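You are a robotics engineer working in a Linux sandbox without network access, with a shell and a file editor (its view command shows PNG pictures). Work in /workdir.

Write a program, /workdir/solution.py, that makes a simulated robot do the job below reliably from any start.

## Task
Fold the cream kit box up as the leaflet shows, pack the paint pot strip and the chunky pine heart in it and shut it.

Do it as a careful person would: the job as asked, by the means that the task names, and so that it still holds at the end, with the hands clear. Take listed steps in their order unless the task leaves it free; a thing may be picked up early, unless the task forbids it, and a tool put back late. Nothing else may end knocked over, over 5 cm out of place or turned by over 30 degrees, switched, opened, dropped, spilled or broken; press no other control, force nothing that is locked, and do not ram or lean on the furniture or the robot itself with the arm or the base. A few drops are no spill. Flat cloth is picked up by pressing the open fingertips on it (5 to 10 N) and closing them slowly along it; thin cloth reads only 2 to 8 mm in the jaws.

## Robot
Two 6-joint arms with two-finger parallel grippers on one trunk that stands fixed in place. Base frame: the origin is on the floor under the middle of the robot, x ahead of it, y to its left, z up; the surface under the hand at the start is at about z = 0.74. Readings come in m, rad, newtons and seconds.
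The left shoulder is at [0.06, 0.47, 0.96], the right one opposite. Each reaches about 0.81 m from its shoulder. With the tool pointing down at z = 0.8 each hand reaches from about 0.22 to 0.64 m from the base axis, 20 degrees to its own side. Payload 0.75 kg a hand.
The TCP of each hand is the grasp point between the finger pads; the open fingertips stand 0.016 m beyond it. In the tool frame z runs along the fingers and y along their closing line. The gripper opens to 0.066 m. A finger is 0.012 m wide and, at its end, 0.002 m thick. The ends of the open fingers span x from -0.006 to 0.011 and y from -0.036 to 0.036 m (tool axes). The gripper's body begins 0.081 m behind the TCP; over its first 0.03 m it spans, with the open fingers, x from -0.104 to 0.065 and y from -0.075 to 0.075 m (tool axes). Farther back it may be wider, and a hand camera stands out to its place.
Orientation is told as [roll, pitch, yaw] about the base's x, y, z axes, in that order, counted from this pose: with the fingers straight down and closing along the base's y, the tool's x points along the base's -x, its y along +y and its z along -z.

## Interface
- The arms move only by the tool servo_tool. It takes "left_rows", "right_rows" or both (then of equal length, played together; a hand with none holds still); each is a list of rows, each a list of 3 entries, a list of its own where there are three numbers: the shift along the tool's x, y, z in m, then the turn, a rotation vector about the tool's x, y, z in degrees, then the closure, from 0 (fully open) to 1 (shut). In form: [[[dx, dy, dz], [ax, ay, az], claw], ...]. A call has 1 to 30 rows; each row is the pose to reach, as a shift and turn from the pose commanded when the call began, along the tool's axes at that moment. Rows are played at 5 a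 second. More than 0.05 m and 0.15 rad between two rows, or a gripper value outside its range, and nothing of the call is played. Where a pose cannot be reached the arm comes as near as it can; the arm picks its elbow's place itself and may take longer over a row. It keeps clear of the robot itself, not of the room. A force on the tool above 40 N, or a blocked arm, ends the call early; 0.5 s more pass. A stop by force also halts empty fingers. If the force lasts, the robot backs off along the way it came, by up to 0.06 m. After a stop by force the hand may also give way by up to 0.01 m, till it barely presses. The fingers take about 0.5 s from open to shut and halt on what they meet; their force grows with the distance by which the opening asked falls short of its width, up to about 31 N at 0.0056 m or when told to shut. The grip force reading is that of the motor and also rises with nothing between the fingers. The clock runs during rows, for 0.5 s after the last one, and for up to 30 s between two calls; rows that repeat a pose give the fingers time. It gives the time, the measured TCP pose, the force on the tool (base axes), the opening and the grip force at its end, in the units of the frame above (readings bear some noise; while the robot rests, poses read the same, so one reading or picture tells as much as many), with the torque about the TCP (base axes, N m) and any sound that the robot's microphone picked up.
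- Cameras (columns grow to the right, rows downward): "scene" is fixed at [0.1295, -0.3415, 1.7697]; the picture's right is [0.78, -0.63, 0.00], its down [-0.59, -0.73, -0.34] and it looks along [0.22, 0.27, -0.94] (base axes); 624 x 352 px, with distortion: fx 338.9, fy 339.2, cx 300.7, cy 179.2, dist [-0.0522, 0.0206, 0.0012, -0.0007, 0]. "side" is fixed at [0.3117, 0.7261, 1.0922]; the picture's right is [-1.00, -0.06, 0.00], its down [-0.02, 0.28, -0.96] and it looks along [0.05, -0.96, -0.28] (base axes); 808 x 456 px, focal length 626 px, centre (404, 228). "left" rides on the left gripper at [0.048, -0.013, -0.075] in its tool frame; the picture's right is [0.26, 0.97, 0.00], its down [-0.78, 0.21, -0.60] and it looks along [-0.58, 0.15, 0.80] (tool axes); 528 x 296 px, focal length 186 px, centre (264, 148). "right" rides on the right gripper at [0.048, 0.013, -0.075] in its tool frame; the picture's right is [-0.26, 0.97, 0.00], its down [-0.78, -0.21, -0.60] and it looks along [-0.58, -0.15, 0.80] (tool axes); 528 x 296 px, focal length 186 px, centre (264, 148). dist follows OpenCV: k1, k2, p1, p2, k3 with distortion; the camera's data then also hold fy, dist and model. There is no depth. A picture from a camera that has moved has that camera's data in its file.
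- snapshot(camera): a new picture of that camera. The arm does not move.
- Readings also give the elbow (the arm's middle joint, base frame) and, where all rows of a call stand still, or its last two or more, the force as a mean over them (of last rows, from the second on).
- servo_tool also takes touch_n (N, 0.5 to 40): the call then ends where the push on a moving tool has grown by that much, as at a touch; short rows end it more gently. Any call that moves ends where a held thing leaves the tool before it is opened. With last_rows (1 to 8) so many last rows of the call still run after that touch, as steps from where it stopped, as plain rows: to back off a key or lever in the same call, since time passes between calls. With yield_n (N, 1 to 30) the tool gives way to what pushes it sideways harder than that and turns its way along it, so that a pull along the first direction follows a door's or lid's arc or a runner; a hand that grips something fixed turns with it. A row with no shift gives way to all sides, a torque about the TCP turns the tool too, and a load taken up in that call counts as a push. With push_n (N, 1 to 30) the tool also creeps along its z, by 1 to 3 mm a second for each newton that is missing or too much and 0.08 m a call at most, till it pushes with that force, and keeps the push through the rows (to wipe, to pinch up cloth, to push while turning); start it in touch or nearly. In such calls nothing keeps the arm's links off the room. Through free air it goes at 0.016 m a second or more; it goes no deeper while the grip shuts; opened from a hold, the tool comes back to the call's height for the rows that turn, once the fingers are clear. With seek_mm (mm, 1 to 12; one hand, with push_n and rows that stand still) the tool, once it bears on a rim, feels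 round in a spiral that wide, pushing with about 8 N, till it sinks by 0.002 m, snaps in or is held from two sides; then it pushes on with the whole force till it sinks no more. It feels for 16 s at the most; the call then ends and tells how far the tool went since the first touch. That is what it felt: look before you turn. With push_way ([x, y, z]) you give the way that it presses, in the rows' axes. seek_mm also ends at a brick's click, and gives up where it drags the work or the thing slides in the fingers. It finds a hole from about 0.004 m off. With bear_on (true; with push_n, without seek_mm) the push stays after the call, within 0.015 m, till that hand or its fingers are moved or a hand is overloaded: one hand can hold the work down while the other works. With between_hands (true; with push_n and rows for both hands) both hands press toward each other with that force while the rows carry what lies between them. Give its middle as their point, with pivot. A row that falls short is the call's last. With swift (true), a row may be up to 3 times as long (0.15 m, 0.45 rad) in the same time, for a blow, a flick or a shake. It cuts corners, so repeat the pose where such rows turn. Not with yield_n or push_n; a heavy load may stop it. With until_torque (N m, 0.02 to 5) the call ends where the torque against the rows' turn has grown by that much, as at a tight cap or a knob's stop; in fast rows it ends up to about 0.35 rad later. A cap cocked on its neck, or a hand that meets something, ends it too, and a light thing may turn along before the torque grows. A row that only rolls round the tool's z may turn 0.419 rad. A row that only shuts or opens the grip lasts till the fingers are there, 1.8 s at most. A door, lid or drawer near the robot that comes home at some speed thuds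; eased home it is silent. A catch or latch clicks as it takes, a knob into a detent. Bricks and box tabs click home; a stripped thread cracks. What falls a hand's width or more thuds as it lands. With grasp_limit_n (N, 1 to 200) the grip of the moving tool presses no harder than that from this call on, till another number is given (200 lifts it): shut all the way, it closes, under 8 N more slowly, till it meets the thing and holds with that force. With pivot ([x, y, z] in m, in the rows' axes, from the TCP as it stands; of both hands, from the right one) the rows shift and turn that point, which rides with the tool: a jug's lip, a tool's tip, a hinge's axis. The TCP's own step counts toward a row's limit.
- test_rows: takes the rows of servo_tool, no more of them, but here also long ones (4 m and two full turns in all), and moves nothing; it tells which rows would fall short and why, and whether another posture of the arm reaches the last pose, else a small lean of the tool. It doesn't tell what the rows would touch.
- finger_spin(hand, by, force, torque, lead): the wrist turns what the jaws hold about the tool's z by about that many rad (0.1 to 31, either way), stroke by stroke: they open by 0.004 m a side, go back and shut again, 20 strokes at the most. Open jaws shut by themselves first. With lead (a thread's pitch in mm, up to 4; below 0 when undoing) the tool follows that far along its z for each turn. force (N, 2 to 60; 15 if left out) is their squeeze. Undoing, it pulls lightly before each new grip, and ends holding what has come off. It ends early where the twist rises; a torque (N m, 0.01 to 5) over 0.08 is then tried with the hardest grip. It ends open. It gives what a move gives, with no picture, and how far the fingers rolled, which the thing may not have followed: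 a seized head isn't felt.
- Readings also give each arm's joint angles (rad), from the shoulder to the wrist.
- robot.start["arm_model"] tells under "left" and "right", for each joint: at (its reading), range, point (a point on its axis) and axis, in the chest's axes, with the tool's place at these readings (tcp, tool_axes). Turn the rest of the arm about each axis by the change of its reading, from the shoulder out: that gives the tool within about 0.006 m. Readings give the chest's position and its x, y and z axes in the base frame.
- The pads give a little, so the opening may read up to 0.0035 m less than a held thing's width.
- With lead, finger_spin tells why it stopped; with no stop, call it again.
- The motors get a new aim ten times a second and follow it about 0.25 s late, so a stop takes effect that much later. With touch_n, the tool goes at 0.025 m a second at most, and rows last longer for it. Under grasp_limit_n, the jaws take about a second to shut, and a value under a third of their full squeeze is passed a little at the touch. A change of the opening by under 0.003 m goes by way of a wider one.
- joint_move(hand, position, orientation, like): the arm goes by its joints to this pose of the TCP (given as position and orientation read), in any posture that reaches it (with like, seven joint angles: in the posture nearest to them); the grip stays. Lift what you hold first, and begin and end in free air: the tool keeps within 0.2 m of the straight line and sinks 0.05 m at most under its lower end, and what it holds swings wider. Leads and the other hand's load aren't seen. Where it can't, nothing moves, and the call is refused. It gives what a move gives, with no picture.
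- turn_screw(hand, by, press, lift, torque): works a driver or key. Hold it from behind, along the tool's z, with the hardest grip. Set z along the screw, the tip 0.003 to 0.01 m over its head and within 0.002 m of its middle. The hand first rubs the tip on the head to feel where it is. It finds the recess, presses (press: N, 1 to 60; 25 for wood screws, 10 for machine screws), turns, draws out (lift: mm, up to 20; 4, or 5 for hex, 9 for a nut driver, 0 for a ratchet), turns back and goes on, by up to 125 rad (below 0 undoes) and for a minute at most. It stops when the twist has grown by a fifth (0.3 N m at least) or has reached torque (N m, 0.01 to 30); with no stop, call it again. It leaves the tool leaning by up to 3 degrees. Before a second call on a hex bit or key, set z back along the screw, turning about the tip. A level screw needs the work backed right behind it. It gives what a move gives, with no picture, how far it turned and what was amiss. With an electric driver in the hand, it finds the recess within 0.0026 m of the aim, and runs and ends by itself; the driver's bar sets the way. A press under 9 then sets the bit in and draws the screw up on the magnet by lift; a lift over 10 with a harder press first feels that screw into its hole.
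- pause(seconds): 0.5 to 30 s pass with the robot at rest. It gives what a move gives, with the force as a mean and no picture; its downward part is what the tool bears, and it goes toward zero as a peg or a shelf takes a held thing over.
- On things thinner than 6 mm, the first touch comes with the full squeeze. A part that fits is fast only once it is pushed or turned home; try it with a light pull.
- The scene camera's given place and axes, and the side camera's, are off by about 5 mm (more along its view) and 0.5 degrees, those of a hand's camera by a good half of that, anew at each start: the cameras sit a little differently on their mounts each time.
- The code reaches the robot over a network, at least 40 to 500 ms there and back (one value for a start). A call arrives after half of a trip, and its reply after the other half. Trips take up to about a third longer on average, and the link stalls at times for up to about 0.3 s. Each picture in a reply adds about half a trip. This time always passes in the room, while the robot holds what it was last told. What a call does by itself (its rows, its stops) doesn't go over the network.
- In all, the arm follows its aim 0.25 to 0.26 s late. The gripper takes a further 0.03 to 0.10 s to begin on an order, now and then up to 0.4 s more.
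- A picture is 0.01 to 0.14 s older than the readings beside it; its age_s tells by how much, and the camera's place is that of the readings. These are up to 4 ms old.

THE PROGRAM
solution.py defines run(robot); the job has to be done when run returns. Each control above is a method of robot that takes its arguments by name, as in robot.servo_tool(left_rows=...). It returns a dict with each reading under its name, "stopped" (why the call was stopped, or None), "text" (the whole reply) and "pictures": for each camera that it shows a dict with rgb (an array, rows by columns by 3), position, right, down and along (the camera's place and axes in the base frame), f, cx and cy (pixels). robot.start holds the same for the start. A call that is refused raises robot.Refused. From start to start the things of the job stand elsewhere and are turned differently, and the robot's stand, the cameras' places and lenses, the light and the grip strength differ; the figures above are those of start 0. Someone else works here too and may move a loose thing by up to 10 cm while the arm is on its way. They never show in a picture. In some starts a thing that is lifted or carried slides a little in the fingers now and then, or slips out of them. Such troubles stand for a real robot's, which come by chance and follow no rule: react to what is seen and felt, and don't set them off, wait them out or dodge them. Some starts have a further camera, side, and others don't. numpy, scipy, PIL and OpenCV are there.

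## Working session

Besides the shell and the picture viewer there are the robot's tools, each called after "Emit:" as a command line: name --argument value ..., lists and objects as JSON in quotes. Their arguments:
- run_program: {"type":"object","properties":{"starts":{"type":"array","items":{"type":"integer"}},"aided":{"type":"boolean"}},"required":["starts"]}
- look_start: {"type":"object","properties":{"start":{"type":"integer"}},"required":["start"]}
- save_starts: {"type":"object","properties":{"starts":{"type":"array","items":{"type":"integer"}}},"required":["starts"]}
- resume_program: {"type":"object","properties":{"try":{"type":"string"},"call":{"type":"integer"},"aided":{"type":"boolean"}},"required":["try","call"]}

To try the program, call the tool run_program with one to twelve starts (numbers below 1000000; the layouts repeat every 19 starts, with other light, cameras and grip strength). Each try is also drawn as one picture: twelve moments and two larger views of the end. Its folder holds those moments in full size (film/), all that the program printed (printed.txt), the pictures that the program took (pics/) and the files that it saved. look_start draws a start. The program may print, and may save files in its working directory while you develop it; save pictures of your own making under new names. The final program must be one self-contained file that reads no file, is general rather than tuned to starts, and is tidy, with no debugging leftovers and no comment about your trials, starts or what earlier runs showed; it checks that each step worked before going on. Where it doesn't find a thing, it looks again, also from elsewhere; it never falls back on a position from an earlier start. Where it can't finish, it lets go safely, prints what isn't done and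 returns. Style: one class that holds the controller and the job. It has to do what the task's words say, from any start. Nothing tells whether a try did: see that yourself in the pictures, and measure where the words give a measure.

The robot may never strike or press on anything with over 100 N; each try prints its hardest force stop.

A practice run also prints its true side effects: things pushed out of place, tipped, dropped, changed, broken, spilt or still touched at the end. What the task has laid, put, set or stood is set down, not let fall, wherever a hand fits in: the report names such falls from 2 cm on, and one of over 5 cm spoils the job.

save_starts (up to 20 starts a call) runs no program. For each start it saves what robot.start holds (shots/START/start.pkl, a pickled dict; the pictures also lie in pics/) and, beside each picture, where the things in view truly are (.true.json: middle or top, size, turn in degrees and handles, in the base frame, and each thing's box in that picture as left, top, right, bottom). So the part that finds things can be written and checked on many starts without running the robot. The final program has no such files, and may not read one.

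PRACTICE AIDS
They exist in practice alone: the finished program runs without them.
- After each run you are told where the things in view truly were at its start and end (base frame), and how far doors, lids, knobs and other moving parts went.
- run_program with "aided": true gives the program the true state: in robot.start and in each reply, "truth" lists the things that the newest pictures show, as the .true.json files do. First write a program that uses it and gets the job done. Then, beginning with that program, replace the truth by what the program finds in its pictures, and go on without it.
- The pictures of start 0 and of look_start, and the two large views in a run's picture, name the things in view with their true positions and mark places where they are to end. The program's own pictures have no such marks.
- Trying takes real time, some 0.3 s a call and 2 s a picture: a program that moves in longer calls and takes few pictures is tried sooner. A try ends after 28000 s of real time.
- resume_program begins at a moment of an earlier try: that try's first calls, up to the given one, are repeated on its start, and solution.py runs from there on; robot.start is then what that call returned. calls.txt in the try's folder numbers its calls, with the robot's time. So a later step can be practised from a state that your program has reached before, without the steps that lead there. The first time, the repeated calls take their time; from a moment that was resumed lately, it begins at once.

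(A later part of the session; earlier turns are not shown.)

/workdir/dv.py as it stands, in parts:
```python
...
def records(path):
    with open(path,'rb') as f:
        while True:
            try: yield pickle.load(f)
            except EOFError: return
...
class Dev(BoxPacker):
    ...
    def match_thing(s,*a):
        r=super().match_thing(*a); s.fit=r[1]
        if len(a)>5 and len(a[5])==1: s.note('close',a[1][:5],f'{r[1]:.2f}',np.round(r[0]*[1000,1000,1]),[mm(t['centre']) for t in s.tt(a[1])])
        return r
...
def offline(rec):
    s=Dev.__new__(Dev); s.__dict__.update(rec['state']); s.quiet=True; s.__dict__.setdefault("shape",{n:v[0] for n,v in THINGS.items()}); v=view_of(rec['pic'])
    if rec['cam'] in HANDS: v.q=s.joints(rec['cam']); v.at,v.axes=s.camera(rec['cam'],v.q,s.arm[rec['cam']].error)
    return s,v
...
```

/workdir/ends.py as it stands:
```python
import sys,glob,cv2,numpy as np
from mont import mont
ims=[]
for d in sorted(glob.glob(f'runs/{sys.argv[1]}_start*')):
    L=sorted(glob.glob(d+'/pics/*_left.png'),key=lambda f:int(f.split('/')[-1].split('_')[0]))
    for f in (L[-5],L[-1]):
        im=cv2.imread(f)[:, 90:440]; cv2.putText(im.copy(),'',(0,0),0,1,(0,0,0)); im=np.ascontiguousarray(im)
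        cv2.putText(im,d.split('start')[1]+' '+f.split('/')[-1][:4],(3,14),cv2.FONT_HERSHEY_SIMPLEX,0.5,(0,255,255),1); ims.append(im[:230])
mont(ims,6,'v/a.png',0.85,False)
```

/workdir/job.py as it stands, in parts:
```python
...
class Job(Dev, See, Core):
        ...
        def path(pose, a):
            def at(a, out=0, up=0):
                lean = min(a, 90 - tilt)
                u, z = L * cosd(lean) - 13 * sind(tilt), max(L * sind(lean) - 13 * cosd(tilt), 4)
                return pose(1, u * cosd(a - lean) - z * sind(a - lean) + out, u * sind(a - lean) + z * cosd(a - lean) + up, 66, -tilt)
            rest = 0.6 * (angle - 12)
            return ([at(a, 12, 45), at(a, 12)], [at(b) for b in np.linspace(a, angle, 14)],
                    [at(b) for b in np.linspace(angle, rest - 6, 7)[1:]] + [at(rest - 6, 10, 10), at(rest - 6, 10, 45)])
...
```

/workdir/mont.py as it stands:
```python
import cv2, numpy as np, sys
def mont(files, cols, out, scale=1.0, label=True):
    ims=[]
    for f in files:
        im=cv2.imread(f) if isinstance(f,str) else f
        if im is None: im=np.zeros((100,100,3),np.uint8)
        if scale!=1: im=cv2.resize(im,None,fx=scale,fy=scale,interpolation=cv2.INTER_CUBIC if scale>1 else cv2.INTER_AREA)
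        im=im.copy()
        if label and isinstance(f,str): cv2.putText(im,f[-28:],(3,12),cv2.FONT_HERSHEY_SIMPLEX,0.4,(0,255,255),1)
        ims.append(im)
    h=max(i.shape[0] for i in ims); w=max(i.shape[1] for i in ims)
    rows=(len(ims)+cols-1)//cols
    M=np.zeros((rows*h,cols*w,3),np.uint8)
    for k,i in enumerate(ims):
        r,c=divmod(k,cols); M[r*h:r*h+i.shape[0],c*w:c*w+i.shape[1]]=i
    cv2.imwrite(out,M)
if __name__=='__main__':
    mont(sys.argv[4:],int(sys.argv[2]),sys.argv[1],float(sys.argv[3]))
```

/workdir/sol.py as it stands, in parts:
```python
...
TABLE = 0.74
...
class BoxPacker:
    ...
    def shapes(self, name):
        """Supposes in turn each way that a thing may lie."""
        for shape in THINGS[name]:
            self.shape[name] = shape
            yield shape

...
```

```bash
cd /workdir && cat src/c_see.py; cat dev.py full.py part.py res.py dv.py t13.py build.sh; ls runs | tail -30
```

```text
    # ---- The cameras, and the errors of the arms ----

    def camera(self, hand, q, error):
        p, R = self.chain(hand, q + error[:6])[:2]
        at, axes = self.arm[hand].mount
        return p + error[6:9] + R @ (at + error[9:12]), R @ turn(error[12:]) @ axes

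    def snapshot(self, camera):
        return view_of(self.call("snapshot", camera=camera)["pictures"][camera])

    def look(self, hand):
        view = self.snapshot(hand)
        view.q = self.joints(hand)
        view.at, view.axes = self.camera(hand, view.q, self.arm[hand].error)
        return view

    def vantage(self, hand, target, R, distance):
        """The way from which a hand's camera has the target in the part of its picture that the fingers leave free."""
        return target + R @ (TIP - self.arm[hand].mount[0] - distance * np.array([-0.3, 0, 0.95])), R, 0

    def find_fingers(self, hand):
        """Finds how the camera sits on its mount from where the open fingers show in its picture."""
        arm, view, (p, R) = self.arm[hand], view_of(self.robot.start["pictures"][hand]), self.reading(hand)
        arm.mount = view.at, view.axes = R.T @ (view.at - p), R.T @ view.axes
        grey, by, prior = view.lens["rgb"].astype(np.float32).mean(2), np.zeros(6), np.diag(1 / DOUBT[9:] ** 2)
        ends = np.array([finger[k:k + 2] for finger in (FINGER, FINGER[::-1] * [1, -1, 1]) for k in range(3)])
        points = (ends[:, :1] + np.linspace(0.15, 0.85, 10)[:, None] * (ends[:, 1:] - ends[:, :1])).reshape(-1, 3)
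        for reach in (16, 10, 6, 3, 2, 2):
            along = np.repeat(project(view, ends[:, 1], by) - project(view, ends[:, 0], by), 10, 0)
            across = along[:, ::-1] * [-1, 1] / np.linalg.norm(along, axis=1, keepdims=True)
            at, steps = project(view, points, by), np.arange(-reach - 2, reach + 2.01, 0.25)
            across *= np.sign(across[15] @ (at[15] - at[5] / 2 - at[25] / 2))
            line = sample(grey, at[:, None] + steps[:, None] * across[:, None], 0)
            rise = np.maximum(line[:, 4:] - line[:, :-4], 0) * (line[:, :-4] < 90)
            rise *= abs(np.arange(rise.shape[1]) - rise.argmax(1)[:, None]) <= 6
            pixels = at + across * (rise @ steps[2:-2] / (rise.sum(1) + 1e-9))[:, None]
            for _ in range(3):
                miss, slopes = slopes_of(lambda by: ((project(view, points, by) - pixels) * across).sum(1), by, 1e-5)
                weighted = slopes * ((rise.max(1) > 15) / (0.4 + (miss / max(0.8, reach / 3)) ** 2))[:, None]
                by = by - np.linalg.solve(weighted.T @ slopes + prior, weighted.T @ miss + prior @ by)
        arm.error[9:] = by
        arm.fingers = by, np.linalg.cholesky(weighted.T @ slopes + prior).T

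    def match_blank(self, view, near=None, within=0.07):
        """Lays the flat drawing over the table as the view shows it; gives the best place, or None."""
        cell = 0.004
        xs, ys = np.arange(-0.1, 1.0, cell), np.arange(-0.9, 0.7, cell)
        colour = sample(view.log, project(view, level_grid(xs, ys, TABLE)))
        pale, lit = colour[..., 2] - colour[..., 0], colour.mean(-1) > np.log(80)
        ahead = np.outer(abs(ys + 0.1) < 0.5, abs(xs - 0.4) < 0.2)
        if (lit & ahead).sum() < 500:
            return None
        wood = np.percentile(pale[lit & ahead], 20)
        card = np.float32(np.where(lit, np.clip((pale - wood - 0.17) / 0.1, -1, 1), 0))
        best, most = None, 0.08
        for yaw in near["yaw"] + np.arange(-10, 11, 2.0) if near else np.arange(0, 360, 3.0):
            shape = np.zeros((185, 185), np.uint8)
            for panel in PANELS.values():
                cv2.fillPoly(shape, [np.int32(16 * (92 + panel.corners @ about(Z, yaw)[:2].T / cell))], 1, shift=4)
            shape = np.float32(cv2.morphologyEx(shape, cv2.MORPH_CLOSE, np.ones((3, 3))))
            rim = shape - cv2.blur(shape, (9, 9))
            score = cv2.filter2D(card, -1, rim / abs(rim).sum(), borderType=cv2.BORDER_CONSTANT)
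            score *= np.hypot(xs - near["x"], ys[:, None] - near["y"]) < within if near else ahead
            row, column = np.unravel_index(score.argmax(), score.shape)
            if score.max() > most:
                best, most = flat_blank(xs[column], ys[row], yaw), score.max()
        return best

    def find_rim(self, view, reach):
        """Looks across the blank's rim, up to so many pixels off, for the step from card to wood.

        Gives the points found, their pixels, the ways across, and how many points could have been found."""
        R, t = frames(self.box)["floor"]
        at, ahead, out = [project(view, (RIM + 0.001 * way) @ R.T + t) for way in (0, np.cross(Z, RIM_NORMALS), RIM_NORMALS)]
        along = (ahead - at) / (np.linalg.norm(ahead - at, axis=1, keepdims=True) + 1e-9)
        across = along[:, ::-1] * [-1, 1]
        across *= np.sign(((out - at) * across).sum(1, keepdims=True))
        steps = np.arange(-reach - 3, reach + 3.01, 0.5)
        line = np.mean([sample(view.log, at[:, None] + steps[:, None] * across[:, None] + k * along[:, None]) for k in (-1.2, 0, 1.2)], 0)
        sums = np.cumsum(np.pad(line, ((0, 0), (1, 0), (0, 0))), 1)
        drop = (2 * sums[:, 4:-4] - sums[:, :-8] - sums[:, 8:]) / 4
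        steps = steps[3:-4] + 0.25
        dark = cv2.blur(np.float32(line.mean(-1) < np.log(70)), (15, 1))[:, 3:-4] > 0.25
        strength = np.where(dark, 0, drop[..., 2] - drop[..., 0])
        best = np.clip(strength.argmax(1), 1, len(steps) - 2)
        a, b, c = [strength[np.arange(len(at)), best + k] for k in (-1, 0, 1)]
        offset = steps[best] + 0.25 * np.clip((a - c) / np.minimum(a - 2 * b + c, -1e-6), -2, 2)
        good = (b > 0.07) & (abs(offset) < reach)
        return RIM[good] @ R.T + t, (at + offset[:, None] * across)[good], across[good], (~dark[:, len(steps) // 2]).sum()

    def sight(self, hand):
        """Finds the flat blank in a hand's picture and keeps where that puts the camera, as seen from the blank."""
        view = self.look(hand)
        seen = self.match_blank(view, self.box)
        if not seen:
            return False
        (R, t), (seen_axes, seen_at) = frames(self.box)["floor"], frames(seen)["floor"]
        view.at, view.axes = R @ seen_axes.T @ (view.at - seen_at) + t, R @ seen_axes.T @ view.axes
        for reach in (12, 8, 5, 3, 2):
            points, pixels, across, expected = self.find_rim(view, reach)
            if len(points) < 30:
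                return False
            for _ in range(4):
                miss, slopes = slopes_of(lambda by: ((project(view, points, by) - pixels) * across).sum(1), np.zeros(6), 1e-5)
                weighted = slopes / (1 + (miss / max(0.4, reach / 5)) ** 2)[:, None]
                by = -np.linalg.solve(weighted.T @ slopes + reach * np.diag([3e3] * 3 + [1e2] * 3), weighted.T @ miss)
                view.at, view.axes = view.at + by[:3], turn(by[3:]) @ view.axes
        if (abs(miss) < 1).sum() < 0.6 * expected:
            return False
        spread = np.linalg.inv(weighted.T @ slopes + np.eye(6)) + np.diag([0.0003] * 3 + [0.001] * 3) ** 2
        weight = np.linalg.cholesky(np.linalg.inv(spread)).T
        self.sights.append((hand, len(self.lays) - 1, view.q, R.T @ (view.at - t), R.T @ view.axes, weight))
        return True

    def calibrate(self):
        """Fits the errors of both arms and the places where the blank lay to all sights; tells how badly each sight fits."""
        def misses(guess):
            errors = dict(zip(HANDS, guess[:30].reshape(2, 15) * DOUBT))
            out = [guess[:30]] + [self.arm[hand].fingers[1] @ (errors[hand][9:] - self.arm[hand].fingers[0]) for hand in HANDS]
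            for hand, lay, q, at, axes, weight in self.sights:
                x, y, yaw = guess[30:].reshape(-1, 3)[lay]
                (p, lens), R = self.camera(hand, q, errors[hand]), about(Z, yaw)
                out.append(weight @ np.r_[p - [x / 100, y / 100, TABLE + CARD / 2] - R @ at, rotvec(lens @ (R @ axes).T)])
            return np.concatenate(out)

        guess = np.concatenate([self.arm[hand].error / DOUBT for hand in HANDS] + [np.multiply(lay, [100, 100, 1]) for lay in self.lays])
        for limit in (1e3, 1e3, 6, 3, 3):
            miss, slopes = slopes_of(misses, guess, 1e-4)
            weighted = slopes / (1 + (miss / limit) ** 2)[:, None]
            guess -= np.linalg.solve(weighted.T @ slopes + 1e-6 * np.eye(len(guess)), weighted.T @ miss)
        for hand, error in zip(HANDS, guess[:30].reshape(2, 15) * DOUBT):
            self.arm[hand].error = error
        self.lays = list(guess[30:].reshape(-1, 3) / [100, 100, 1])
        self.box = flat_blank(*self.lays[-1])
        return np.sqrt((misses(guess)[42:].reshape(-1, 6) ** 2).mean(1))

    def study(self, higher, **poses):
        """Looks at the flat blank from these poses of each hand, to learn where it lies and how far the readings are off."""
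        before = self.lays, self.sights, [self.arm[hand].error for hand in HANDS]
        self.lays, self.sights = self.lays + [(self.box["x"], self.box["y"], self.box["yaw"])], list(self.sights)
        for hand, y in (("right", self.box["y"] - 0.06), ("left", max(self.box["y"] + 0.1, 0.02))):
            self.aside(OTHER[hand])
            for spin, lean, pitch, x, out, z in poses[hand]:
                way = np.array([x, y + SIDE[hand] * out, TABLE + z + higher]), facing(hand, spin, lean, pitch), 0
                if self.posture(hand, [way])[1] < 1:
                    self.go(hand, way)
                    self.sight(hand)
        fits = self.calibrate()
        good = [sight[0] for sight, fit in zip(self.sights, fits) if fit < 5 and sight[1] == len(self.lays) - 1]
        if any(good.count(hand) < len(poses[hand]) // 2 for hand in HANDS) or (fits > 8).sum() > 1:
            self.lays, self.sights, (self.arm["left"].error, self.arm["right"].error) = before
            raise RuntimeError("the looks at the blank don't agree")

    # ---- Following the box ----

    def render(self, view, placed):
        """Paints the box as a hand's view would show it: 1 on card, 2 on its edges."""
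        image, shapes = np.zeros(view.log.shape[:2], np.uint8), []
        for name, (R, t) in placed.items():
            seen = (PANELS[name].corners @ R.T + t - view.at) @ view.axes
            middle, depth = (seen.max(0) + seen.min(0)) / 2, seen[:, 2] - 0.02
            if depth.min() < 0:
                cut = []
                for a, b, da, db in zip(seen, np.roll(seen, -1, 0), depth, np.roll(depth, -1)):
                    cut += [a] * int(da > 0) + [a + (b - a) * da / (da - db + 1e-12)] * int(da * db < 0)
                seen = np.array(cut)
            if len(seen):
                pixels = seen[:, :2] / seen[:, 2:] * view.lens["f"] + [view.lens["cx"] - 0.5, view.lens["cy"] - 0.5]
                shapes.append((9 if name == "floor" else middle @ middle, [np.int32(16 * pixels)]))
        for _, shape in sorted(shapes, key=lambda pair: -pair[0]):
            cv2.fillPoly(image, shape, 1, shift=4)
            cv2.polylines(image, shape, True, 2, shift=4)
        return image

    def weigh(self, view, box):
        """Gives each pixel its evidence for showing card, and for showing an edge; the dark grippers tell nothing."""
        log = cv2.GaussianBlur(view.log, (0, 0), 0.7)
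        light, pale = log.mean(2), log[..., 2] - log[..., 0]
        lit = light >= min(np.log(80), np.median(light))
        on = (self.render(view, frames(box)) == 1) & lit
        on = on if on.sum() > 200 else lit
        dark = light < np.percentile(light[on], 70) - 1.05
        seen = cv2.dilate(cv2.morphologyEx(np.uint8(dark), cv2.MORPH_OPEN, np.ones((7, 7))), np.ones((7, 7))) == 0
        hue = pale - 0.18 * light
        hue -= np.clip(np.median(hue[on]), *np.percentile(hue[lit], 10) + np.array([0.21, 0.28]))
        view.card = np.float32(np.clip(np.minimum(hue + 0.13, 0.1 - hue) / 0.05, -1, 1) * ~dark * seen)
        steep = sum(weight * cv2.Sobel(image, -1, k, 1 - k) ** 2 for image, weight in ((light, 1), (pale, 2)) for k in (0, 1)) / 64
        steep = cv2.GaussianBlur(steep / (steep + 0.05 ** 2), (0, 0), 1)
        view.edge = np.float32(6 * (steep - cv2.GaussianBlur(steep, (0, 0), 6)) * seen - view.card / 2)

    def track(self, views, doubts):
        """Searches the named measures of the box, each doubted by so much, for the painting that fits the views best."""
        keys, scale, n = list(doubts), np.array(list(doubts.values())), len(doubts)

        def state(guess):
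            return {**self.box, **{key: self.box[key] + by for key, by in zip(keys, guess * scale)}}

        def merit(guess):
            placed, total = frames(state(guess)), -40 * guess @ guess
            for view in views:
                image = self.render(view, placed)
                total += cv2.mean(view.card, image)[0] * cv2.countNonZero(image) + view.edge[image == 2].sum()
            return total

        def scan(guess):
            """Swings each panel through its range: alone, and with the next panel turning back by as much."""
            for i in np.flatnonzero(scale > 4):
                borne = np.array([key in PANELS and PANELS[key].parent == keys[i] for key in keys]) * scale[i] / scale
                for way in [np.eye(n)[i], np.eye(n)[i] - borne][:1 + borne.any()]:
                    guess = max([guess] + [guess + way * (by - guess[i]) for by in np.arange(-3, 3, 2 / scale[i])], key=merit)
            return guess

        best = np.zeros(n)
        for width, crowd in ((1, 20), (0.3, 8)):
            for view in views:
                self.weigh(view, state(best))
            middle, spread = scan(best), width ** 2 * np.eye(n)
            best = middle
            for generation in range(7):
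                tries = self.random.multivariate_normal(middle, spread, n * (crowd if generation < 2 else 8))
                fittest = np.array(sorted(tries, key=merit)[-2 * n:])
                middle, spread = fittest.mean(0), 0.3 * spread + 0.7 * (fittest - middle).T @ (fittest - middle) / len(fittest)
            best = max((middle, best), key=merit)
        self.box = state(best)

    def check(self, *hands, moved=0.004, **angles):
        """Looks with these hands where the box is and how the named panels stand, doubting each by so many degrees."""
        self.track([self.look(hand) for hand in hands], {"x": moved, "y": moved, "yaw": 200 * moved, **angles})

    def overlook(self, hand):
        """The way from which a hand sees the whole box from its own side."""
        distance = 0.28 + 1.15 * max(self.headroom(hand) - TABLE - 0.16, 0)
        return self.vantage(hand, self.spot(0, 20 - 60 * SIDE[hand]), facing(hand, 0, 25), distance)

    def survey(self, moved=0.006, **angles):
        """Looks at the box from both sides."""
        self.play({hand: self.travel(hand, [self.overlook(hand)]) for hand in HANDS})
        self.check(*HANDS, moved=moved, **angles)

    def spot(self, x, y, z=0):
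        """The place of a point given in mm along the box's floor and above it."""
        R, t = frames(self.box)["floor"]
        return t + R @ np.array([x, y, z + 1]) / 1000

    def upright(self, hand, spin=0, lean=0, pitch=0):
        return about(Z, self.box["yaw"] - 180) @ facing(hand, spin, lean, pitch)

import pickle, numpy as np, os, glob
from see import *
np.set_printoptions(suppress=True,linewidth=200)
def mm(v): return np.round(np.array(v)*1000,1)
NAME={'right side':'right side','left side':'left side','right front ear':'right front ear','left front ear':'left front ear','right back ear':'right back ear','left back ear':'left back ear','front wall':'front','wall top':'ridge','inner wall':'inner','back wall':'back','lid':'lid','right lid wing':'right wing','left lid wing':'left wing','lid flap':'flap'}
def short(n): return n if ' ' not in n else n[0].upper()+n.split()[1][0]
def draw(S,view,box,name):
    im=cv2.resize(view.rgb[...,::-1],None,fx=2,fy=2,interpolation=cv2.INTER_CUBIC)
    names,pts,nr,backed=S.rim_points(view,box)
    for u,b in zip(view.project(S.placed(frames(box),names,pts)),backed):
        if abs(u).max()<2000: cv2.circle(im,(int(u[0]*2+1),int(u[1]*2+1)),1,(255,0,0) if b else (0,0,255),-1)
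    cv2.imwrite(name,im)
class Dev:
    calls=0
    def note(s,*a):
        if a[0]=='short':
            if getattr(s,'shorted',-1)==s.calls: return
            s.shorted=s.calls
        with open('log.txt','a') as f: print(f"[{s.calls} {s.now.get('t'):.0f}]",*a,file=f)
    def call(s,name,**k):
        s.calls+=1; r=super().call(name,**k)
        for key in r:
            if not key.startswith(('left_','right_','chest','left joints','right joints')) and key not in('t','text','stopped','truth','pictures','taken','stops so far'): s.note('REPLY',key[:24],str(r[key])[:90])
        if name=='snapshot':
            with open('pics.pkl','ab') as f: pickle.dump(dict(call=s.calls,cam=k['camera'],pic=r['pictures'][k['camera']],now={a:b for a,b in s.now.items() if a not in('pictures','text','arm_model')},box=dict(getattr(s,'box',{})),error=s.error),f)
        return r
    def things(s): return {t['name'].replace('cream kit box ',''):t for t in s.now.get('truth',[])}
    def true_angles(s): t=s.things(); return {v:t[k]['now'] for k,v in NAME.items() if k in t}
    def angles(s):
        b=s.things().get('cream kit box',{})
        return ' '.join(f"{short(k)}={v:.0f}" for k,v in s.true_angles().items() if abs(v)>0.6)+(f" box={b['centre'][0]*1000:.0f},{b['centre'][1]*1000:.0f},{b['yaw']%360:.0f}" if b else '')+(f" tilt={b.get('tilt')}" if b.get('tilt') else '')
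    def believed(s): b=s.box; return f"{b['x']*1000:.1f},{b['y']*1000:.1f},{b['yaw']:.1f} "+' '.join(f"{short(k)}={v:.0f}" for k,v in b.items() if k in PANELS and abs(v)>0.6)
    def cheat(s):
        s.box.update(s.true_angles()); b=s.things().get('cream kit box')
        if b:
            new=np.array([*b['centre'][:2],b['yaw']%360])
            if getattr(s,'told',None) is not None:
                for k,d in zip(('x','y','yaw'),new-s.told): s.box[k]+=d
            s.told=new
    def shot(s,*cams):
        for c in cams: s.call('snapshot',camera=c)
    def stat(s,tag,hand):
        p,R=s.tip(hand); a,Ra=s.tip(hand,s.aim[hand]); B,o=frames(s.box)['floor']; o=o-0.001*Z
        s.note(tag,hand[0],'tip',mm(B.T@(p-o)),'lag',mm(B.T@(p-a)),'F',np.round(B.T@s.now[hand+'_wrist_force']),'op',mm(s.now[hand+'_opening']),s.now[hand+'_grip_force'],s.angles())
    def dump(s):
        d={k:v for k,v in s.__dict__.items() if k!='robot' and not callable(v)}; d['now']={k:v for k,v in s.now.items() if k not in('pictures','text')}
        return d
    def auto(s):
        with open('states.pkl','ab') as f: pickle.dump(s.dump(),f)
    def play(s,*a,**k): s.auto(); return super().play(*a,**k)
    def keep(s,name): s.auto(); s.note('KEEP',name)
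    def restore(s,robot,path,call=None):
        if call is None: d=pickle.load(open(path,'rb'))
        else: d=[d for d in records(glob.glob(f'/workdir/runs/{path}_*/states.pkl')[0]) if d.get('calls',0)==call][0]
        s.__dict__.update(d); s.robot=robot; s.now.update({k:v for k,v in robot.start.items() if k!='pictures'})
def records(path):
    with open(path,'rb') as f:
        while True:
            try: yield pickle.load(f)
            except EOFError: return
import sys; sys.path.insert(0,'/workdir')
from dv import *
def run(robot):
    s=Dev(robot); s.tries=6; s.run()
import sys; sys.path.insert(0,'/workdir')
from dv import *
class Job(Dev):
    until='park'; tries=2
    def call(s,name,**k):
        r=super().call(name,**k)
        if s.held or s.missed is None and name=='servo_tool' and 'carry' in s.where():
            h='left'; s.note('  ',s.where().split('>')[-1],'tip',mm(s.tip(h)[0]),'op',mm(r.get(h+'_opening',0)),r.get(h+'_grip_force'),np.round(r.get(h+'_wrist_force',0)),[(mm(t['centre']),t['yaw'],t.get('tilt')) for t in s.tt('strip')],r['text'][:150].replace('\n',' ') if r['stopped'] else '')
        return r
def run(robot): Job(robot).run()
import sys; sys.path.insert(0,'/workdir')
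from dv import *
def run(robot):
    run,call,step=open('/workdir/resume.txt').read().split()
    s=Dev.restore(robot,run,int(call)); s.tries=2
    s.go_on(step)
import pickle, numpy as np, os, glob, sys, time, traceback
from sol import *
import sol
np.set_printoptions(suppress=True,linewidth=200)
def mm(v): return np.round(np.array(v)*1000,1)
NAME={'right side':'right side','left side':'left side','right front ear':'right front ear','left front ear':'left front ear','right back ear':'right back ear','left back ear':'left back ear','front wall':'front','wall top':'ridge','inner wall':'inner','back wall':'back','lid':'lid','right lid wing':'right wing','left lid wing':'left wing','lid flap':'flap'}
def short(n): return n if ' ' not in n else n[0].upper()+n.split()[1][0]
def records(path):
    with open(path,'rb') as f:
        while True:
            try: yield pickle.load(f)
            except EOFError: return
def rundir(run): return '/workdir/runs/'+run if isinstance(run,str) and '_' in run else glob.glob(f'/workdir/runs/{int(run):03d}_*')[0]
class Dev(BoxPacker):
    calls=0; quiet=False
    def note(s,*a):
        if s.quiet: return
        with open('log.txt','a') as f: print(f"[{s.calls} {s.now.get('t'):.0f}]",*a,file=f)
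    def call(s,name,**k):
        s.calls+=1
        try: r=super().call(name,**k)
        except RuntimeError as e: s.note('REFUSED',str(e)[:200]); raise
        for key in r:
            if not key.startswith(('left_','right_','chest','left joints','right joints')) and key not in('t','text','stopped','truth','pictures','taken','stops so far'): s.note('REPLY',key[:30],str(r[key])[:70],s.where())
        for t in r.get('truth',[]):
            if 'leaflet' in t['name']:
                c=np.r_[mm(t['centre'][:2]),t['yaw']]
                if abs(c-getattr(s,'leaf',c)).max()>0.5: s.note('LEAFLET',s.leaf,c,s.where())
                s.leaf=c
        if name=='snapshot':
            with open('pics.pkl','ab') as f: pickle.dump(dict(call=s.calls,cam=k['camera'],pic=r['pictures'][k['camera']],state=s.dump(),where=s.where()),f)
        return r
    def where(s):
        fs=[f for f in traceback.extract_stack() if f.filename.endswith('sol.py') and f.name not in('call','play','move','snapshot','look','run','go')]
        return '>'.join(f.name for f in fs[-3:])+(f':{fs[-1].lineno}' if fs else '')
    def truth(s): return {t['name'].replace('cream kit box ',''):t for t in s.now.get('truth',[])}
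    def true_angles(s): t=s.truth(); return {v:t[k]['now'] for k,v in NAME.items() if k in t}
    def angles(s):
        b=s.truth().get('cream kit box',{})
        return ' '.join(f"{short(k)}={v:.0f}" for k,v in s.true_angles().items() if abs(v)>0.6)+(f" box={b['centre'][0]*1000:.0f},{b['centre'][1]*1000:.0f},{b['yaw']%360:.0f}" if b else '')+(f" tilt={b.get('tilt')}" if b.get('tilt') else '')
    def offs(s):
        b=s.truth().get('cream kit box')
        return np.round([1000*(s.box['x']-b['centre'][0]),1000*(s.box['y']-b['centre'][1]),(s.box['yaw']-b['yaw']+180)%360-180]).astype(int) if b else None
    def track(s,views,doubts):
        prior=dict(s.box); t0=time.process_time(); r=super().track(views,doubts); t=s.true_angles()
        with open('tracks.pkl','ab') as f: pickle.dump(dict(call=s.calls,views=[dict(lens=v.lens,at=v.at,axes=v.axes) for v in views],doubts=doubts,prior=prior,box=dict(s.box),true=t,tbox=s.truth().get('cream kit box'),where=s.where()),f)
        s.note('see',s.where().split('>check')[0].split('>')[-1],f"{s.box['x']*1000:.0f},{s.box['y']*1000:.0f},{s.box['yaw']:.0f}",'off',s.offs(),' '.join(f"{short(k)}={s.box[k]:.0f}/{t.get(k,np.nan):.0f}" for k in PANELS if k in doubts or (k in t and abs(t[k]-s.box[k])>5)),r if r is not None else '')
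        return r
    def calibrate(s):
        f=super().calibrate(); s.note('cal',' '.join(f"{x[0][0]}{v:.1f}" for x,v in zip(s.sights,f)),'off',s.offs())
        for h in HANDS: s.note(' ',h[0],np.round(s.arm[h].error*np.r_[[57.3]*6,[1000]*6,[57.3]*3],1).tolist())
        return f
    tries=4
    def attempt(s,step,panels):
        def logged():
            s.note('== STEP',step.__name__)
            try: step()
            except RuntimeError as e:
                s.note('FAILED',str(e)[:80],'@',[f"{f.name}:{f.lineno}" for f in traceback.extract_tb(e.__traceback__)[1:]][-4:],s.angles()); s.tries-=1
                if s.tries<=0: s.shot('left','right','scene'); raise SystemError
                raise
            s.note('== DONE',step.__name__,s.angles(),f'cpu {time.process_time():.0f}')
            if step.__name__==getattr(s,'until',None): s.shot('scene'); raise SystemError
        return super().attempt(logged,panels)
    def tt(s,name):
        return [t for n,t in s.truth().items() if name in n]
    def spy(s,view,name,middle,reach):
        r=super().spy(view,name,middle,reach); t=s.tt(name)
        s.note('spy',name[:5],f'{s.fit:.2f}',None if r is None else np.round(r*[1000,1000,1]),*([mm(t[0]['centre']),t[0]['yaw']%360,t[0].get('tilt')] if t else [])); return r
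    def match_thing(s,*a):
        r=super().match_thing(*a); s.fit=r[1]
        if len(a)>5 and len(a[5])==1: s.note('close',a[1][:5],f'{r[1]:.2f}',np.round(r[0]*[1000,1000,1]),[mm(t['centre']) for t in s.tt(a[1])])
        return r
    def carry(s,name,hand,grip,poses):
        s.note('carry',name[:5],hand,'tilt',grip.tilt,'head',round(grip.heading-grip.place[2])%360,'to',mm(poses[-1][0]),f'cpu {time.process_time():.0f}'); return super().carry(name,hand,grip,poses)
    def go_on(s,first=0):
        steps=[(s.learn_arms,[]),(s.park,[]),(s.lay_out,[]),(s.fold_sides,['left side','right side']),(s.fold_ears,[n for n in PANELS if 'ear' in n]),(s.fold_front,['front','ridge','inner']),(s.fold_lid,['back','lid','left wing','right wing','flap']),(s.pack,['back','lid']),(s.shut,['back','lid','flap'])]
        try:
            for st,p in steps[[x[0].__name__ for x in steps].index(first):]:
                if s.attempt(st,p): break
        except SystemError: pass
    def run(s):
        try: super().run()
        except SystemError: pass
        except Exception: s.note('CRASH',traceback.format_exc()[-600:])
    def shot(s,*cams):
        for c in cams: s.call('snapshot',camera=c)
    def stat(s,tag,hand):
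        p,R=s.tip(hand); a,Ra=s.aimed(hand); B,o=frames(s.box)['floor']; o=o-0.001*Z
        s.note(tag,hand[0],'tip',mm(B.T@(p-o)),'lag',mm(B.T@(p-a)),'F',np.round(B.T@s.now[hand+'_wrist_force']),'op',mm(s.now[hand+'_opening']),s.now[hand+'_grip_force'],s.angles())
    def dump(s):
        d={k:v for k,v in s.__dict__.items() if k not in('robot','scene','close_view') and not callable(v)}; d['now']={k:v for k,v in s.now.items() if k not in('pictures','text','arm_model')}
        return d
    def play(s,routes,**k):
        with open('states.pkl','ab') as f: pickle.dump(s.dump(),f)
        try: return super().play(routes,**k)
        except RuntimeError as e: s.note('TROUBLE',str(e)[:90],s.where()); raise
        finally:
            if s.box:
                for h in routes:
                    p,R=s.tip(h); a=s.aimed(h)[0]; B,o=frames(s.box)['floor']
                    with open('moves.txt','a') as f: print(s.calls,s.where().split('>')[-1],h[0],mm(B.T@(p-o+0.001*Z)),'lag',mm(B.T@(p-a)),'F',np.round(B.T@s.now[h+'_wrist_force']),'op',mm(s.now[h+'_opening']),s.now[h+'_grip_force'],'|',s.angles(),file=f)
    @classmethod
    def restore(cls,robot,run,call):
        s=cls.__new__(cls); s.__dict__.update([d for d in records(rundir(run)+'/states.pkl') if d.get('calls',0)==call][0])
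        s.robot=robot; s.now.update(robot.start); s.scene=s.close_view=None; s.__dict__.setdefault("barred",[]); s.__dict__.setdefault("shape",{n:v[0] for n,v in THINGS.items()}); s.__dict__.setdefault("fallen",set()); s.__dict__.setdefault("missed",None); return s
def offline(rec):
    s=Dev.__new__(Dev); s.__dict__.update(rec['state']); s.quiet=True; s.__dict__.setdefault("shape",{n:v[0] for n,v in THINGS.items()}); v=view_of(rec['pic'])
    if rec['cam'] in HANDS: v.q=s.joints(rec['cam']); v.at,v.axes=s.camera(rec['cam'],v.q,s.arm[rec['cam']].error)
    return s,v
def pic(path):
    import json; from PIL import Image
    d=json.load(open(path[:-4]+'.json')); d['rgb']=np.array(Image.open(path).convert('RGB')); return view_of(d)
from dv import *
from PIL import Image
rec=[r for r in records('runs/108_start313/pics.pkl')][-1]; s,_=offline(rec); s.things={}
N='paint pot strip'; ims=[]
for f in sorted(glob.glob('runs/107_start313/pics/*.png')):
    n=int(f.split('/')[-1][:3])
    if not 80<=n<=112: continue
    v=pic(f); out=[]
    for sh in s.shapes(N):
        r=s.match_thing(v,N,(0.27,0.33),0.12)[0]; pl,fit=s.match_thing(v,N,r,0.006,0.001,r[2]+np.arange(-12,13,2)); out.append(f'{fit:.2f} {np.round(pl*[1000,1000,1])}')
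    print(f[-14:],*out)
    if fit>0.3 and len(ims)<4:
        xs,ys=np.arange(0.17,0.33,0.0005),np.arange(0.26,0.42,0.0005)
        im=sample(v.lens['rgb'],project(v,level_grid(xs,ys,TABLE+0.016))).copy()
        for p in s.outline(N,pl): cv2.circle(im,(int((p[0]-0.17)/0.0005),int((p[1]-0.26)/0.0005)),1,(255,0,0),-1)
        ims.append(im)
Image.fromarray(np.hstack(ims)).save('v/a.png')
#!/bin/bash
cd /workdir; cat src/[a-z]_*.py > sol.py; python3 -c "import sol" && wc -l sol.py
105_start259
105_start260
105_start262
106_start300
106_start301
106_start302
106_start303
106_start304
106_start305
106_start306
106_start307
106_start308
106_start309
106_start310
106_start311
107_start312
107_start313
107_start314
107_start315
107_start316
107_start317
107_start318
107_start326
107_start334
107_start336
107_start353
107_start372
108_start313
109_start313
110_start313
```

```bash
cd /workdir && python3 ends.py 107; ls runs/*/pics.pkl | tail -60 | tr '\n' ' '; cat t12.py | head -40
```

```text
runs/092_start28/pics.pkl runs/092_start30/pics.pkl runs/092_start33/pics.pkl runs/093_start39/pics.pkl runs/093_start41/pics.pkl runs/093_start42/pics.pkl runs/093_start44/pics.pkl runs/093_start48/pics.pkl runs/093_start50/pics.pkl runs/093_start53/pics.pkl runs/093_start54/pics.pkl runs/093_start55/pics.pkl runs/093_start56/pics.pkl runs/094_start100/pics.pkl runs/094_start101/pics.pkl runs/094_start102/pics.pkl runs/094_start103/pics.pkl runs/094_start104/pics.pkl runs/094_start105/pics.pkl runs/094_start106/pics.pkl runs/094_start107/pics.pkl runs/094_start108/pics.pkl runs/094_start109/pics.pkl runs/094_start110/pics.pkl runs/094_start111/pics.pkl runs/095_start112/pics.pkl runs/095_start113/pics.pkl runs/095_start114/pics.pkl runs/095_start115/pics.pkl runs/095_start116/pics.pkl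 runs/095_start117/pics.pkl runs/095_start118/pics.pkl runs/095_start127/pics.pkl runs/095_start130/pics.pkl runs/095_start131/pics.pkl runs/095_start132/pics.pkl runs/095_start134/pics.pkl runs/097_start125/pics.pkl runs/100_start112/pics.pkl runs/100_start113/pics.pkl runs/100_start120/pics.pkl runs/100_start134/pics.pkl runs/100_start137/pics.pkl runs/100_start138/pics.pkl runs/100_start139/pics.pkl runs/100_start144/pics.pkl runs/100_start150/pics.pkl runs/100_start151/pics.pkl runs/100_start41/pics.pkl runs/100_start54/pics.pkl runs/102_start144/pics.pkl runs/105_start218/pics.pkl runs/105_start231/pics.pkl runs/105_start233/pics.pkl runs/105_start241/pics.pkl runs/105_start250/pics.pkl runs/105_start259/pics.pkl runs/105_start260/pics.pkl runs/105_start262/pics.pkl runs/108_start313/pics.pkl from dv import *
import re
there=[];gone=[]
for d in sorted(glob.glob('runs/10[0125]_start*')):
    if not os.path.exists(d+'/pics.pkl'): continue
    L=[l for l in open(d+'/log.txt') if 'close pine' in l]
    calls={int(l[1:].split()[0]):l for l in L[:3]}
    for r in records(d+'/pics.pkl'):
        if r['call'] in calls:
            l=calls[r['call']]; place=np.array([float(x) for x in re.findall(r'\[([^\]]*)\]',l)[1].split()])/[1000,1000,1]
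            s,v=offline(r)
            a=s.relief(v,'pine heart',place)
            g=[s.relief(v,'pine heart',place+[0.06*cosd(t),0.06*sind(t),0]) for t in range(0,360,30)]
            print(d[5:],l.split()[4],f'{a:.2f}',np.round(np.sort(g)[-3:],2))
```

View /workdir/v/a.png

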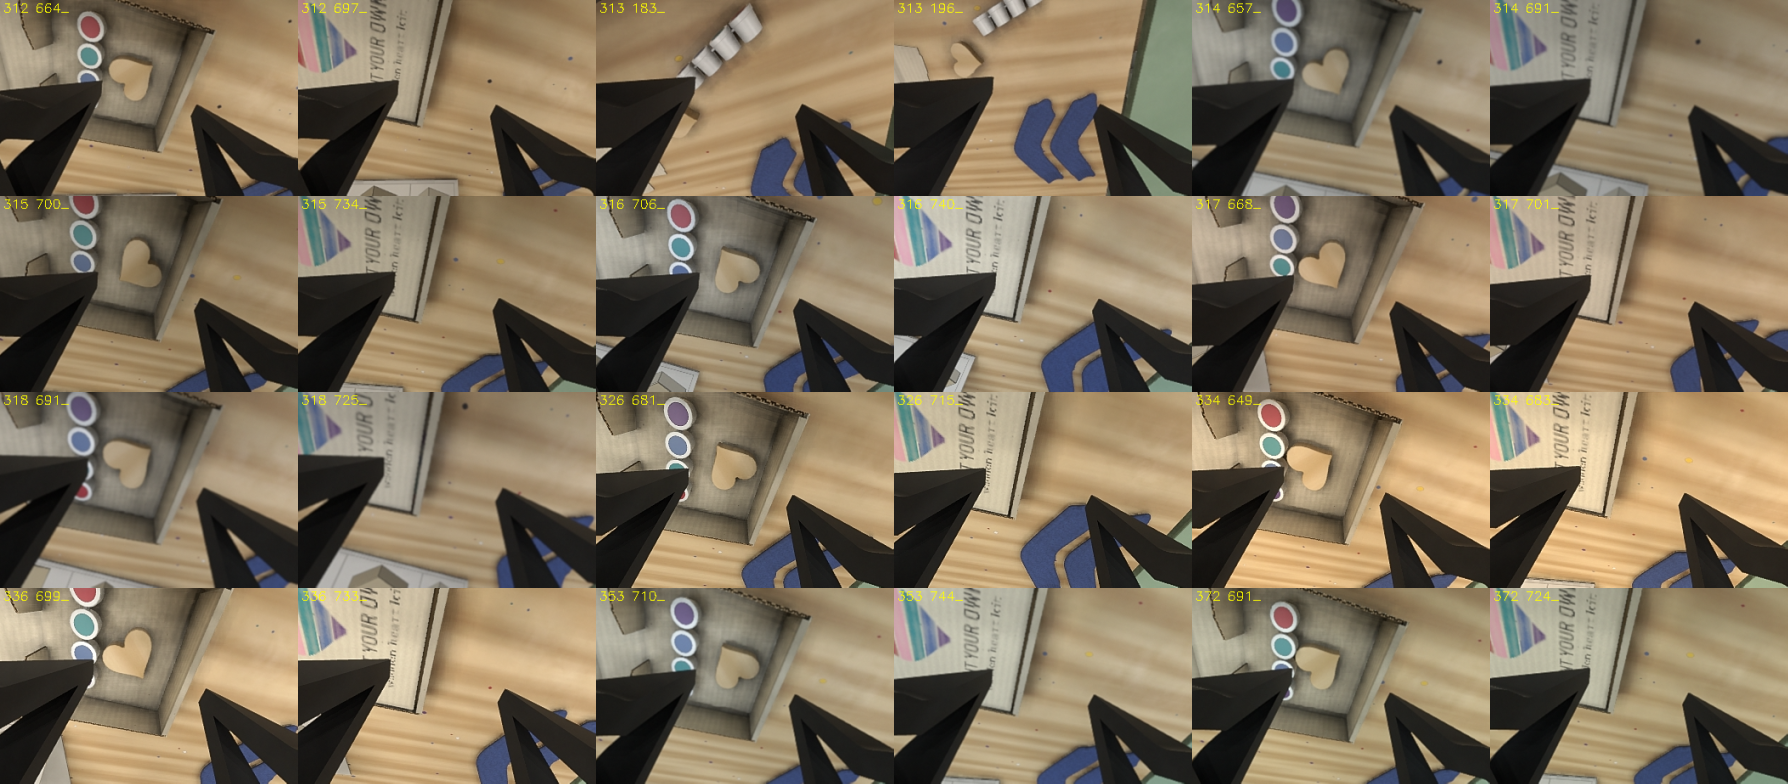

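```bash
cd /workdir && cat > t14.py <<'E'
from dv import *
import sys
N='paint pot strip'
res=[]
for d in sorted(glob.glob('runs/09[45]_start*')+glob.glob('runs/10[05]_start*'))[int(sys.argv[1])::2]:
    if not os.path.exists(d+'/pics.pkl'): continue
    k=0
    for r in records(d+'/pics.pkl'):
        if 'look_at' not in r['where']: continue
        k+=1
        if k%2: continue
        s,v=offline(r); s.things={}
        # centre of view on table
        ray=v.axes@np.array([0,-0.15,1]); c=v.at+ray*(TABLE-v.at[2])/ray[2]
        out=[]
        for sh in s.shapes(N):
            r0=s.match_thing(v,N,c,0.12)[0]; pl,fit=s.match_thing(v,N,r0,0.006,0.001,r0[2]+np.arange(-12,13,2)); out.append((fit,pl))
        res.append((out[1][0],out[0][0],d[5:],r['call'],np.round(out[1][1]*[1000,1000,1]),np.round(out[0][1]*[1000,1000,1])))
res.sort(key=lambda x:-x[0])
print(len(res))
for x in res[:8]: print('%.2f %.2f'%x[:2],*x[2:])
print('without upright:')
for x in [x for x in res if x[1]<0.55][:6]: print('%.2f %.2f'%x[:2],*x[2:])
E
(timeout 500 python3 t14.py 0 > /tmp/o0 2>&1 & timeout 500 python3 t14.py 1 > /tmp/o1 2>&1; wait); cat /tmp/o0 /tmp/o1
```

```text
176
0.70 0.92 105_start250 301 [292. 302.  90.] [290. 304.  88.]
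0.69 0.91 105_start250 196 [293. 303.  90.] [291. 304.  90.]
0.69 0.97 100_start112 72 [291. 320.  88.] [288. 321.  88.]
0.68 0.90 105_start250 356 [293. 302.  90.] [291. 304.  88.]
0.67 0.91 105_start250 461 [293. 303.  90.] [291. 304.  90.]
0.67 0.90 105_start250 489 [293. 302.  90.] [291. 304.  88.]
0.67 0.87 105_start250 174 [293. 302.  90.] [291. 304.  90.]
0.67 0.89 105_start250 334 [292. 302.  90.] [290. 304.  88.]
without upright:
0.47 0.55 100_start150 607 [362.  63.   0.] [348. -51.   2.]
0.46 0.55 094_start106 595 [380.  66.   0.] [353. -48.   0.]
0.45 0.17 094_start106 66 [356. 339.  96.] [379. 377.   0.]
0.45 0.18 094_start110 66 [368. 324. 170.] [430. 330. 156.]
0.43 0.15 105_start218 73 [360. 290. 276.] [333. 315. 308.]
0.43 0.20 095_start116 37 [618. 199. 270.] [633. 168. 226.]
145
0.75 0.85 095_start131 80 [293. 318. 270.] [291. 319. 272.]
0.69 0.99 095_start117 76 [350. 220.   0.] [348. 222.   0.]
0.69 0.99 095_start117 100 [354. 222. 178.] [352. 224.  -2.]
0.68 0.87 105_start259 633 [291. 320. 270.] [289. 321. 270.]
0.67 0.98 105_start259 71 [293. 319.  90.] [291. 320.  90.]
0.67 0.99 095_start117 52 [349. 219. 182.] [347. 221.   2.]
0.67 0.99 095_start117 249 [350. 221.   0.] [348. 222.   0.]
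0.66 0.99 095_start117 419 [353. 219.   0.] [350. 221.   0.]
without upright:
0.45 0.18 100_start144 73 [357. 338. 276.] [306. 283.  88.]
0.44 0.14 094_start101 51 [298. 331. 270.] [324. 381.   4.]
0.44 0.15 094_start103 586 [300. 384.  90.] [300. 311.  50.]
0.43 0.19 095_start115 66 [369. 324. 174.] [539. 366. 330.]
0.43 0.16 094_start111 41 [412.  66.  86.] [483.  46. 198.]
0.42 0.21 095_start134 78 [353. 277. 264.] [546. 359. 152.]
```

```bash
cd /workdir && ls runs/107_start336; head -c 600 runs/107_start336/calls.txt; grep -i -c click runs/107_start*/calls.txt; grep -h -i "click" runs/09[45]_*/log.txt runs/10[05]_*/log.txt | sed 's/^\[[0-9 ]*\]//' | sort | uniq -c | sort -rn | head -20; sed -n 270,282p src/e_fold.py
```

```text
calls.txt
film
film.png
pics
printed.txt
solution.py
1 0.8 s joint_move
2 1.7 s joint_move
3 4.3 s servo_tool
4 4.4 s snapshot
5 6.9 s servo_tool
6 8.9 s servo_tool
7 9.1 s snapshot
8 12.8 s servo_tool
9 12.9 s snapshot
10 16.0 s servo_tool
11 16.1 s snapshot
12 18.7 s servo_tool
13 18.8 s snapshot
14 24.3 s servo_tool
15 24.4 s snapshot
16 28.0 s servo_tool
17 31.2 s servo_tool
18 31.4 s snapshot
19 33.2 s servo_tool
20 33.3 s snapshot
21 37.7 s servo_tool
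22 37.8 s snapshot
23 40.4 s servo_tool
24 40.5 s snapshot
25 43.2 s servo_tool
26 43.3 s snapshot
27 44.6 s joint_move
28 45.5 s joint_move
29 45.6 s snapshot
30 50.7 s servo_tool
31 50.8 s runs/107_start312/calls.txt:0
runs/107_start313/calls.txt:0
runs/107_start314/calls.txt:0
runs/107_start315/calls.txt:0
runs/107_start316/calls.txt:0
runs/107_start317/calls.txt:0
runs/107_start318/calls.txt:0
runs/107_start326/calls.txt:0
runs/107_start334/calls.txt:0
runs/107_start336/calls.txt:0
runs/107_start353/calls.txt:0
runs/107_start372/calls.txt:0
      6  REPLY heard click, click fold_front>lock_front>release:977
      6  REPLY heard click, click fold_front>lock_front>release:949
      5  REPLY heard click, click fold_front>lock_front>wait:443
      4  REPLY heard click, click fold_front>lock_front>release:959
      3  REPLY heard click, click fold_front>lock_front>wait:448
      3  REPLY heard click, click fold_front>lock_front>wait:446
      3  REPLY heard click, click attempt>fold_front>lock_front:1290
      2  REPLY heard click, click fold_front>lock_front>release:988
      2  REPLY heard click, click attempt>fold_front>lock_front:1327
      2  REPLY heard click, click attempt>fold_front>lock_front:1316
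      2  REPLY heard click, click attempt>fold_front>lock_front:1300
      1  REPLY heard click, click fold_front>lock_front>settle:439
      1  REPLY heard click, click attempt>fold_front>lock_front:1333
      1  REPLY heard click, click attempt>fold_front>lock_front:1326
      1  REPLY heard click, click attempt>fold_front>lock_front:1306
        way = self.crease("front", -40, self.upright("left", 0, 0, -15))
        first = max(self.box["front"] - 15, 12)
        u, z = 47 * cosd(first), 47 * sind(first)
        self.move("left", way(-1, 50, 110, 66, -45), way(1, u + 45, z + 45, 66, -45), way(1, u, z, 66, -45), step=0.02)
        self.move("left", *[way(1, 48 * cosd(a), 48 * sind(a), 66, -45) for a in np.linspace(first + 8, 94, 8)])
        for low, u, z in ((45, 32, 76), (35, 37, 61), (27, 39, 49), (22, 35, 38), (20, 30, 30)):
            self.move("left", way(1, -2, low, np.hypot(u, z - low), -np.degrees(np.arctan2(z - low, u))), pace=0.1, step=0.008)
            for _ in range(3):
                if self.lag("left")[2] > 0.013:
                    self.wait(1.5)
            if self.lag("left")[2] > 0.018:
                raise RuntimeError("the inner wall rests on the ears")
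        self.move("left", way(1, 1, 18, 0, 0, 4), pace=0.1, step=0.008)
```

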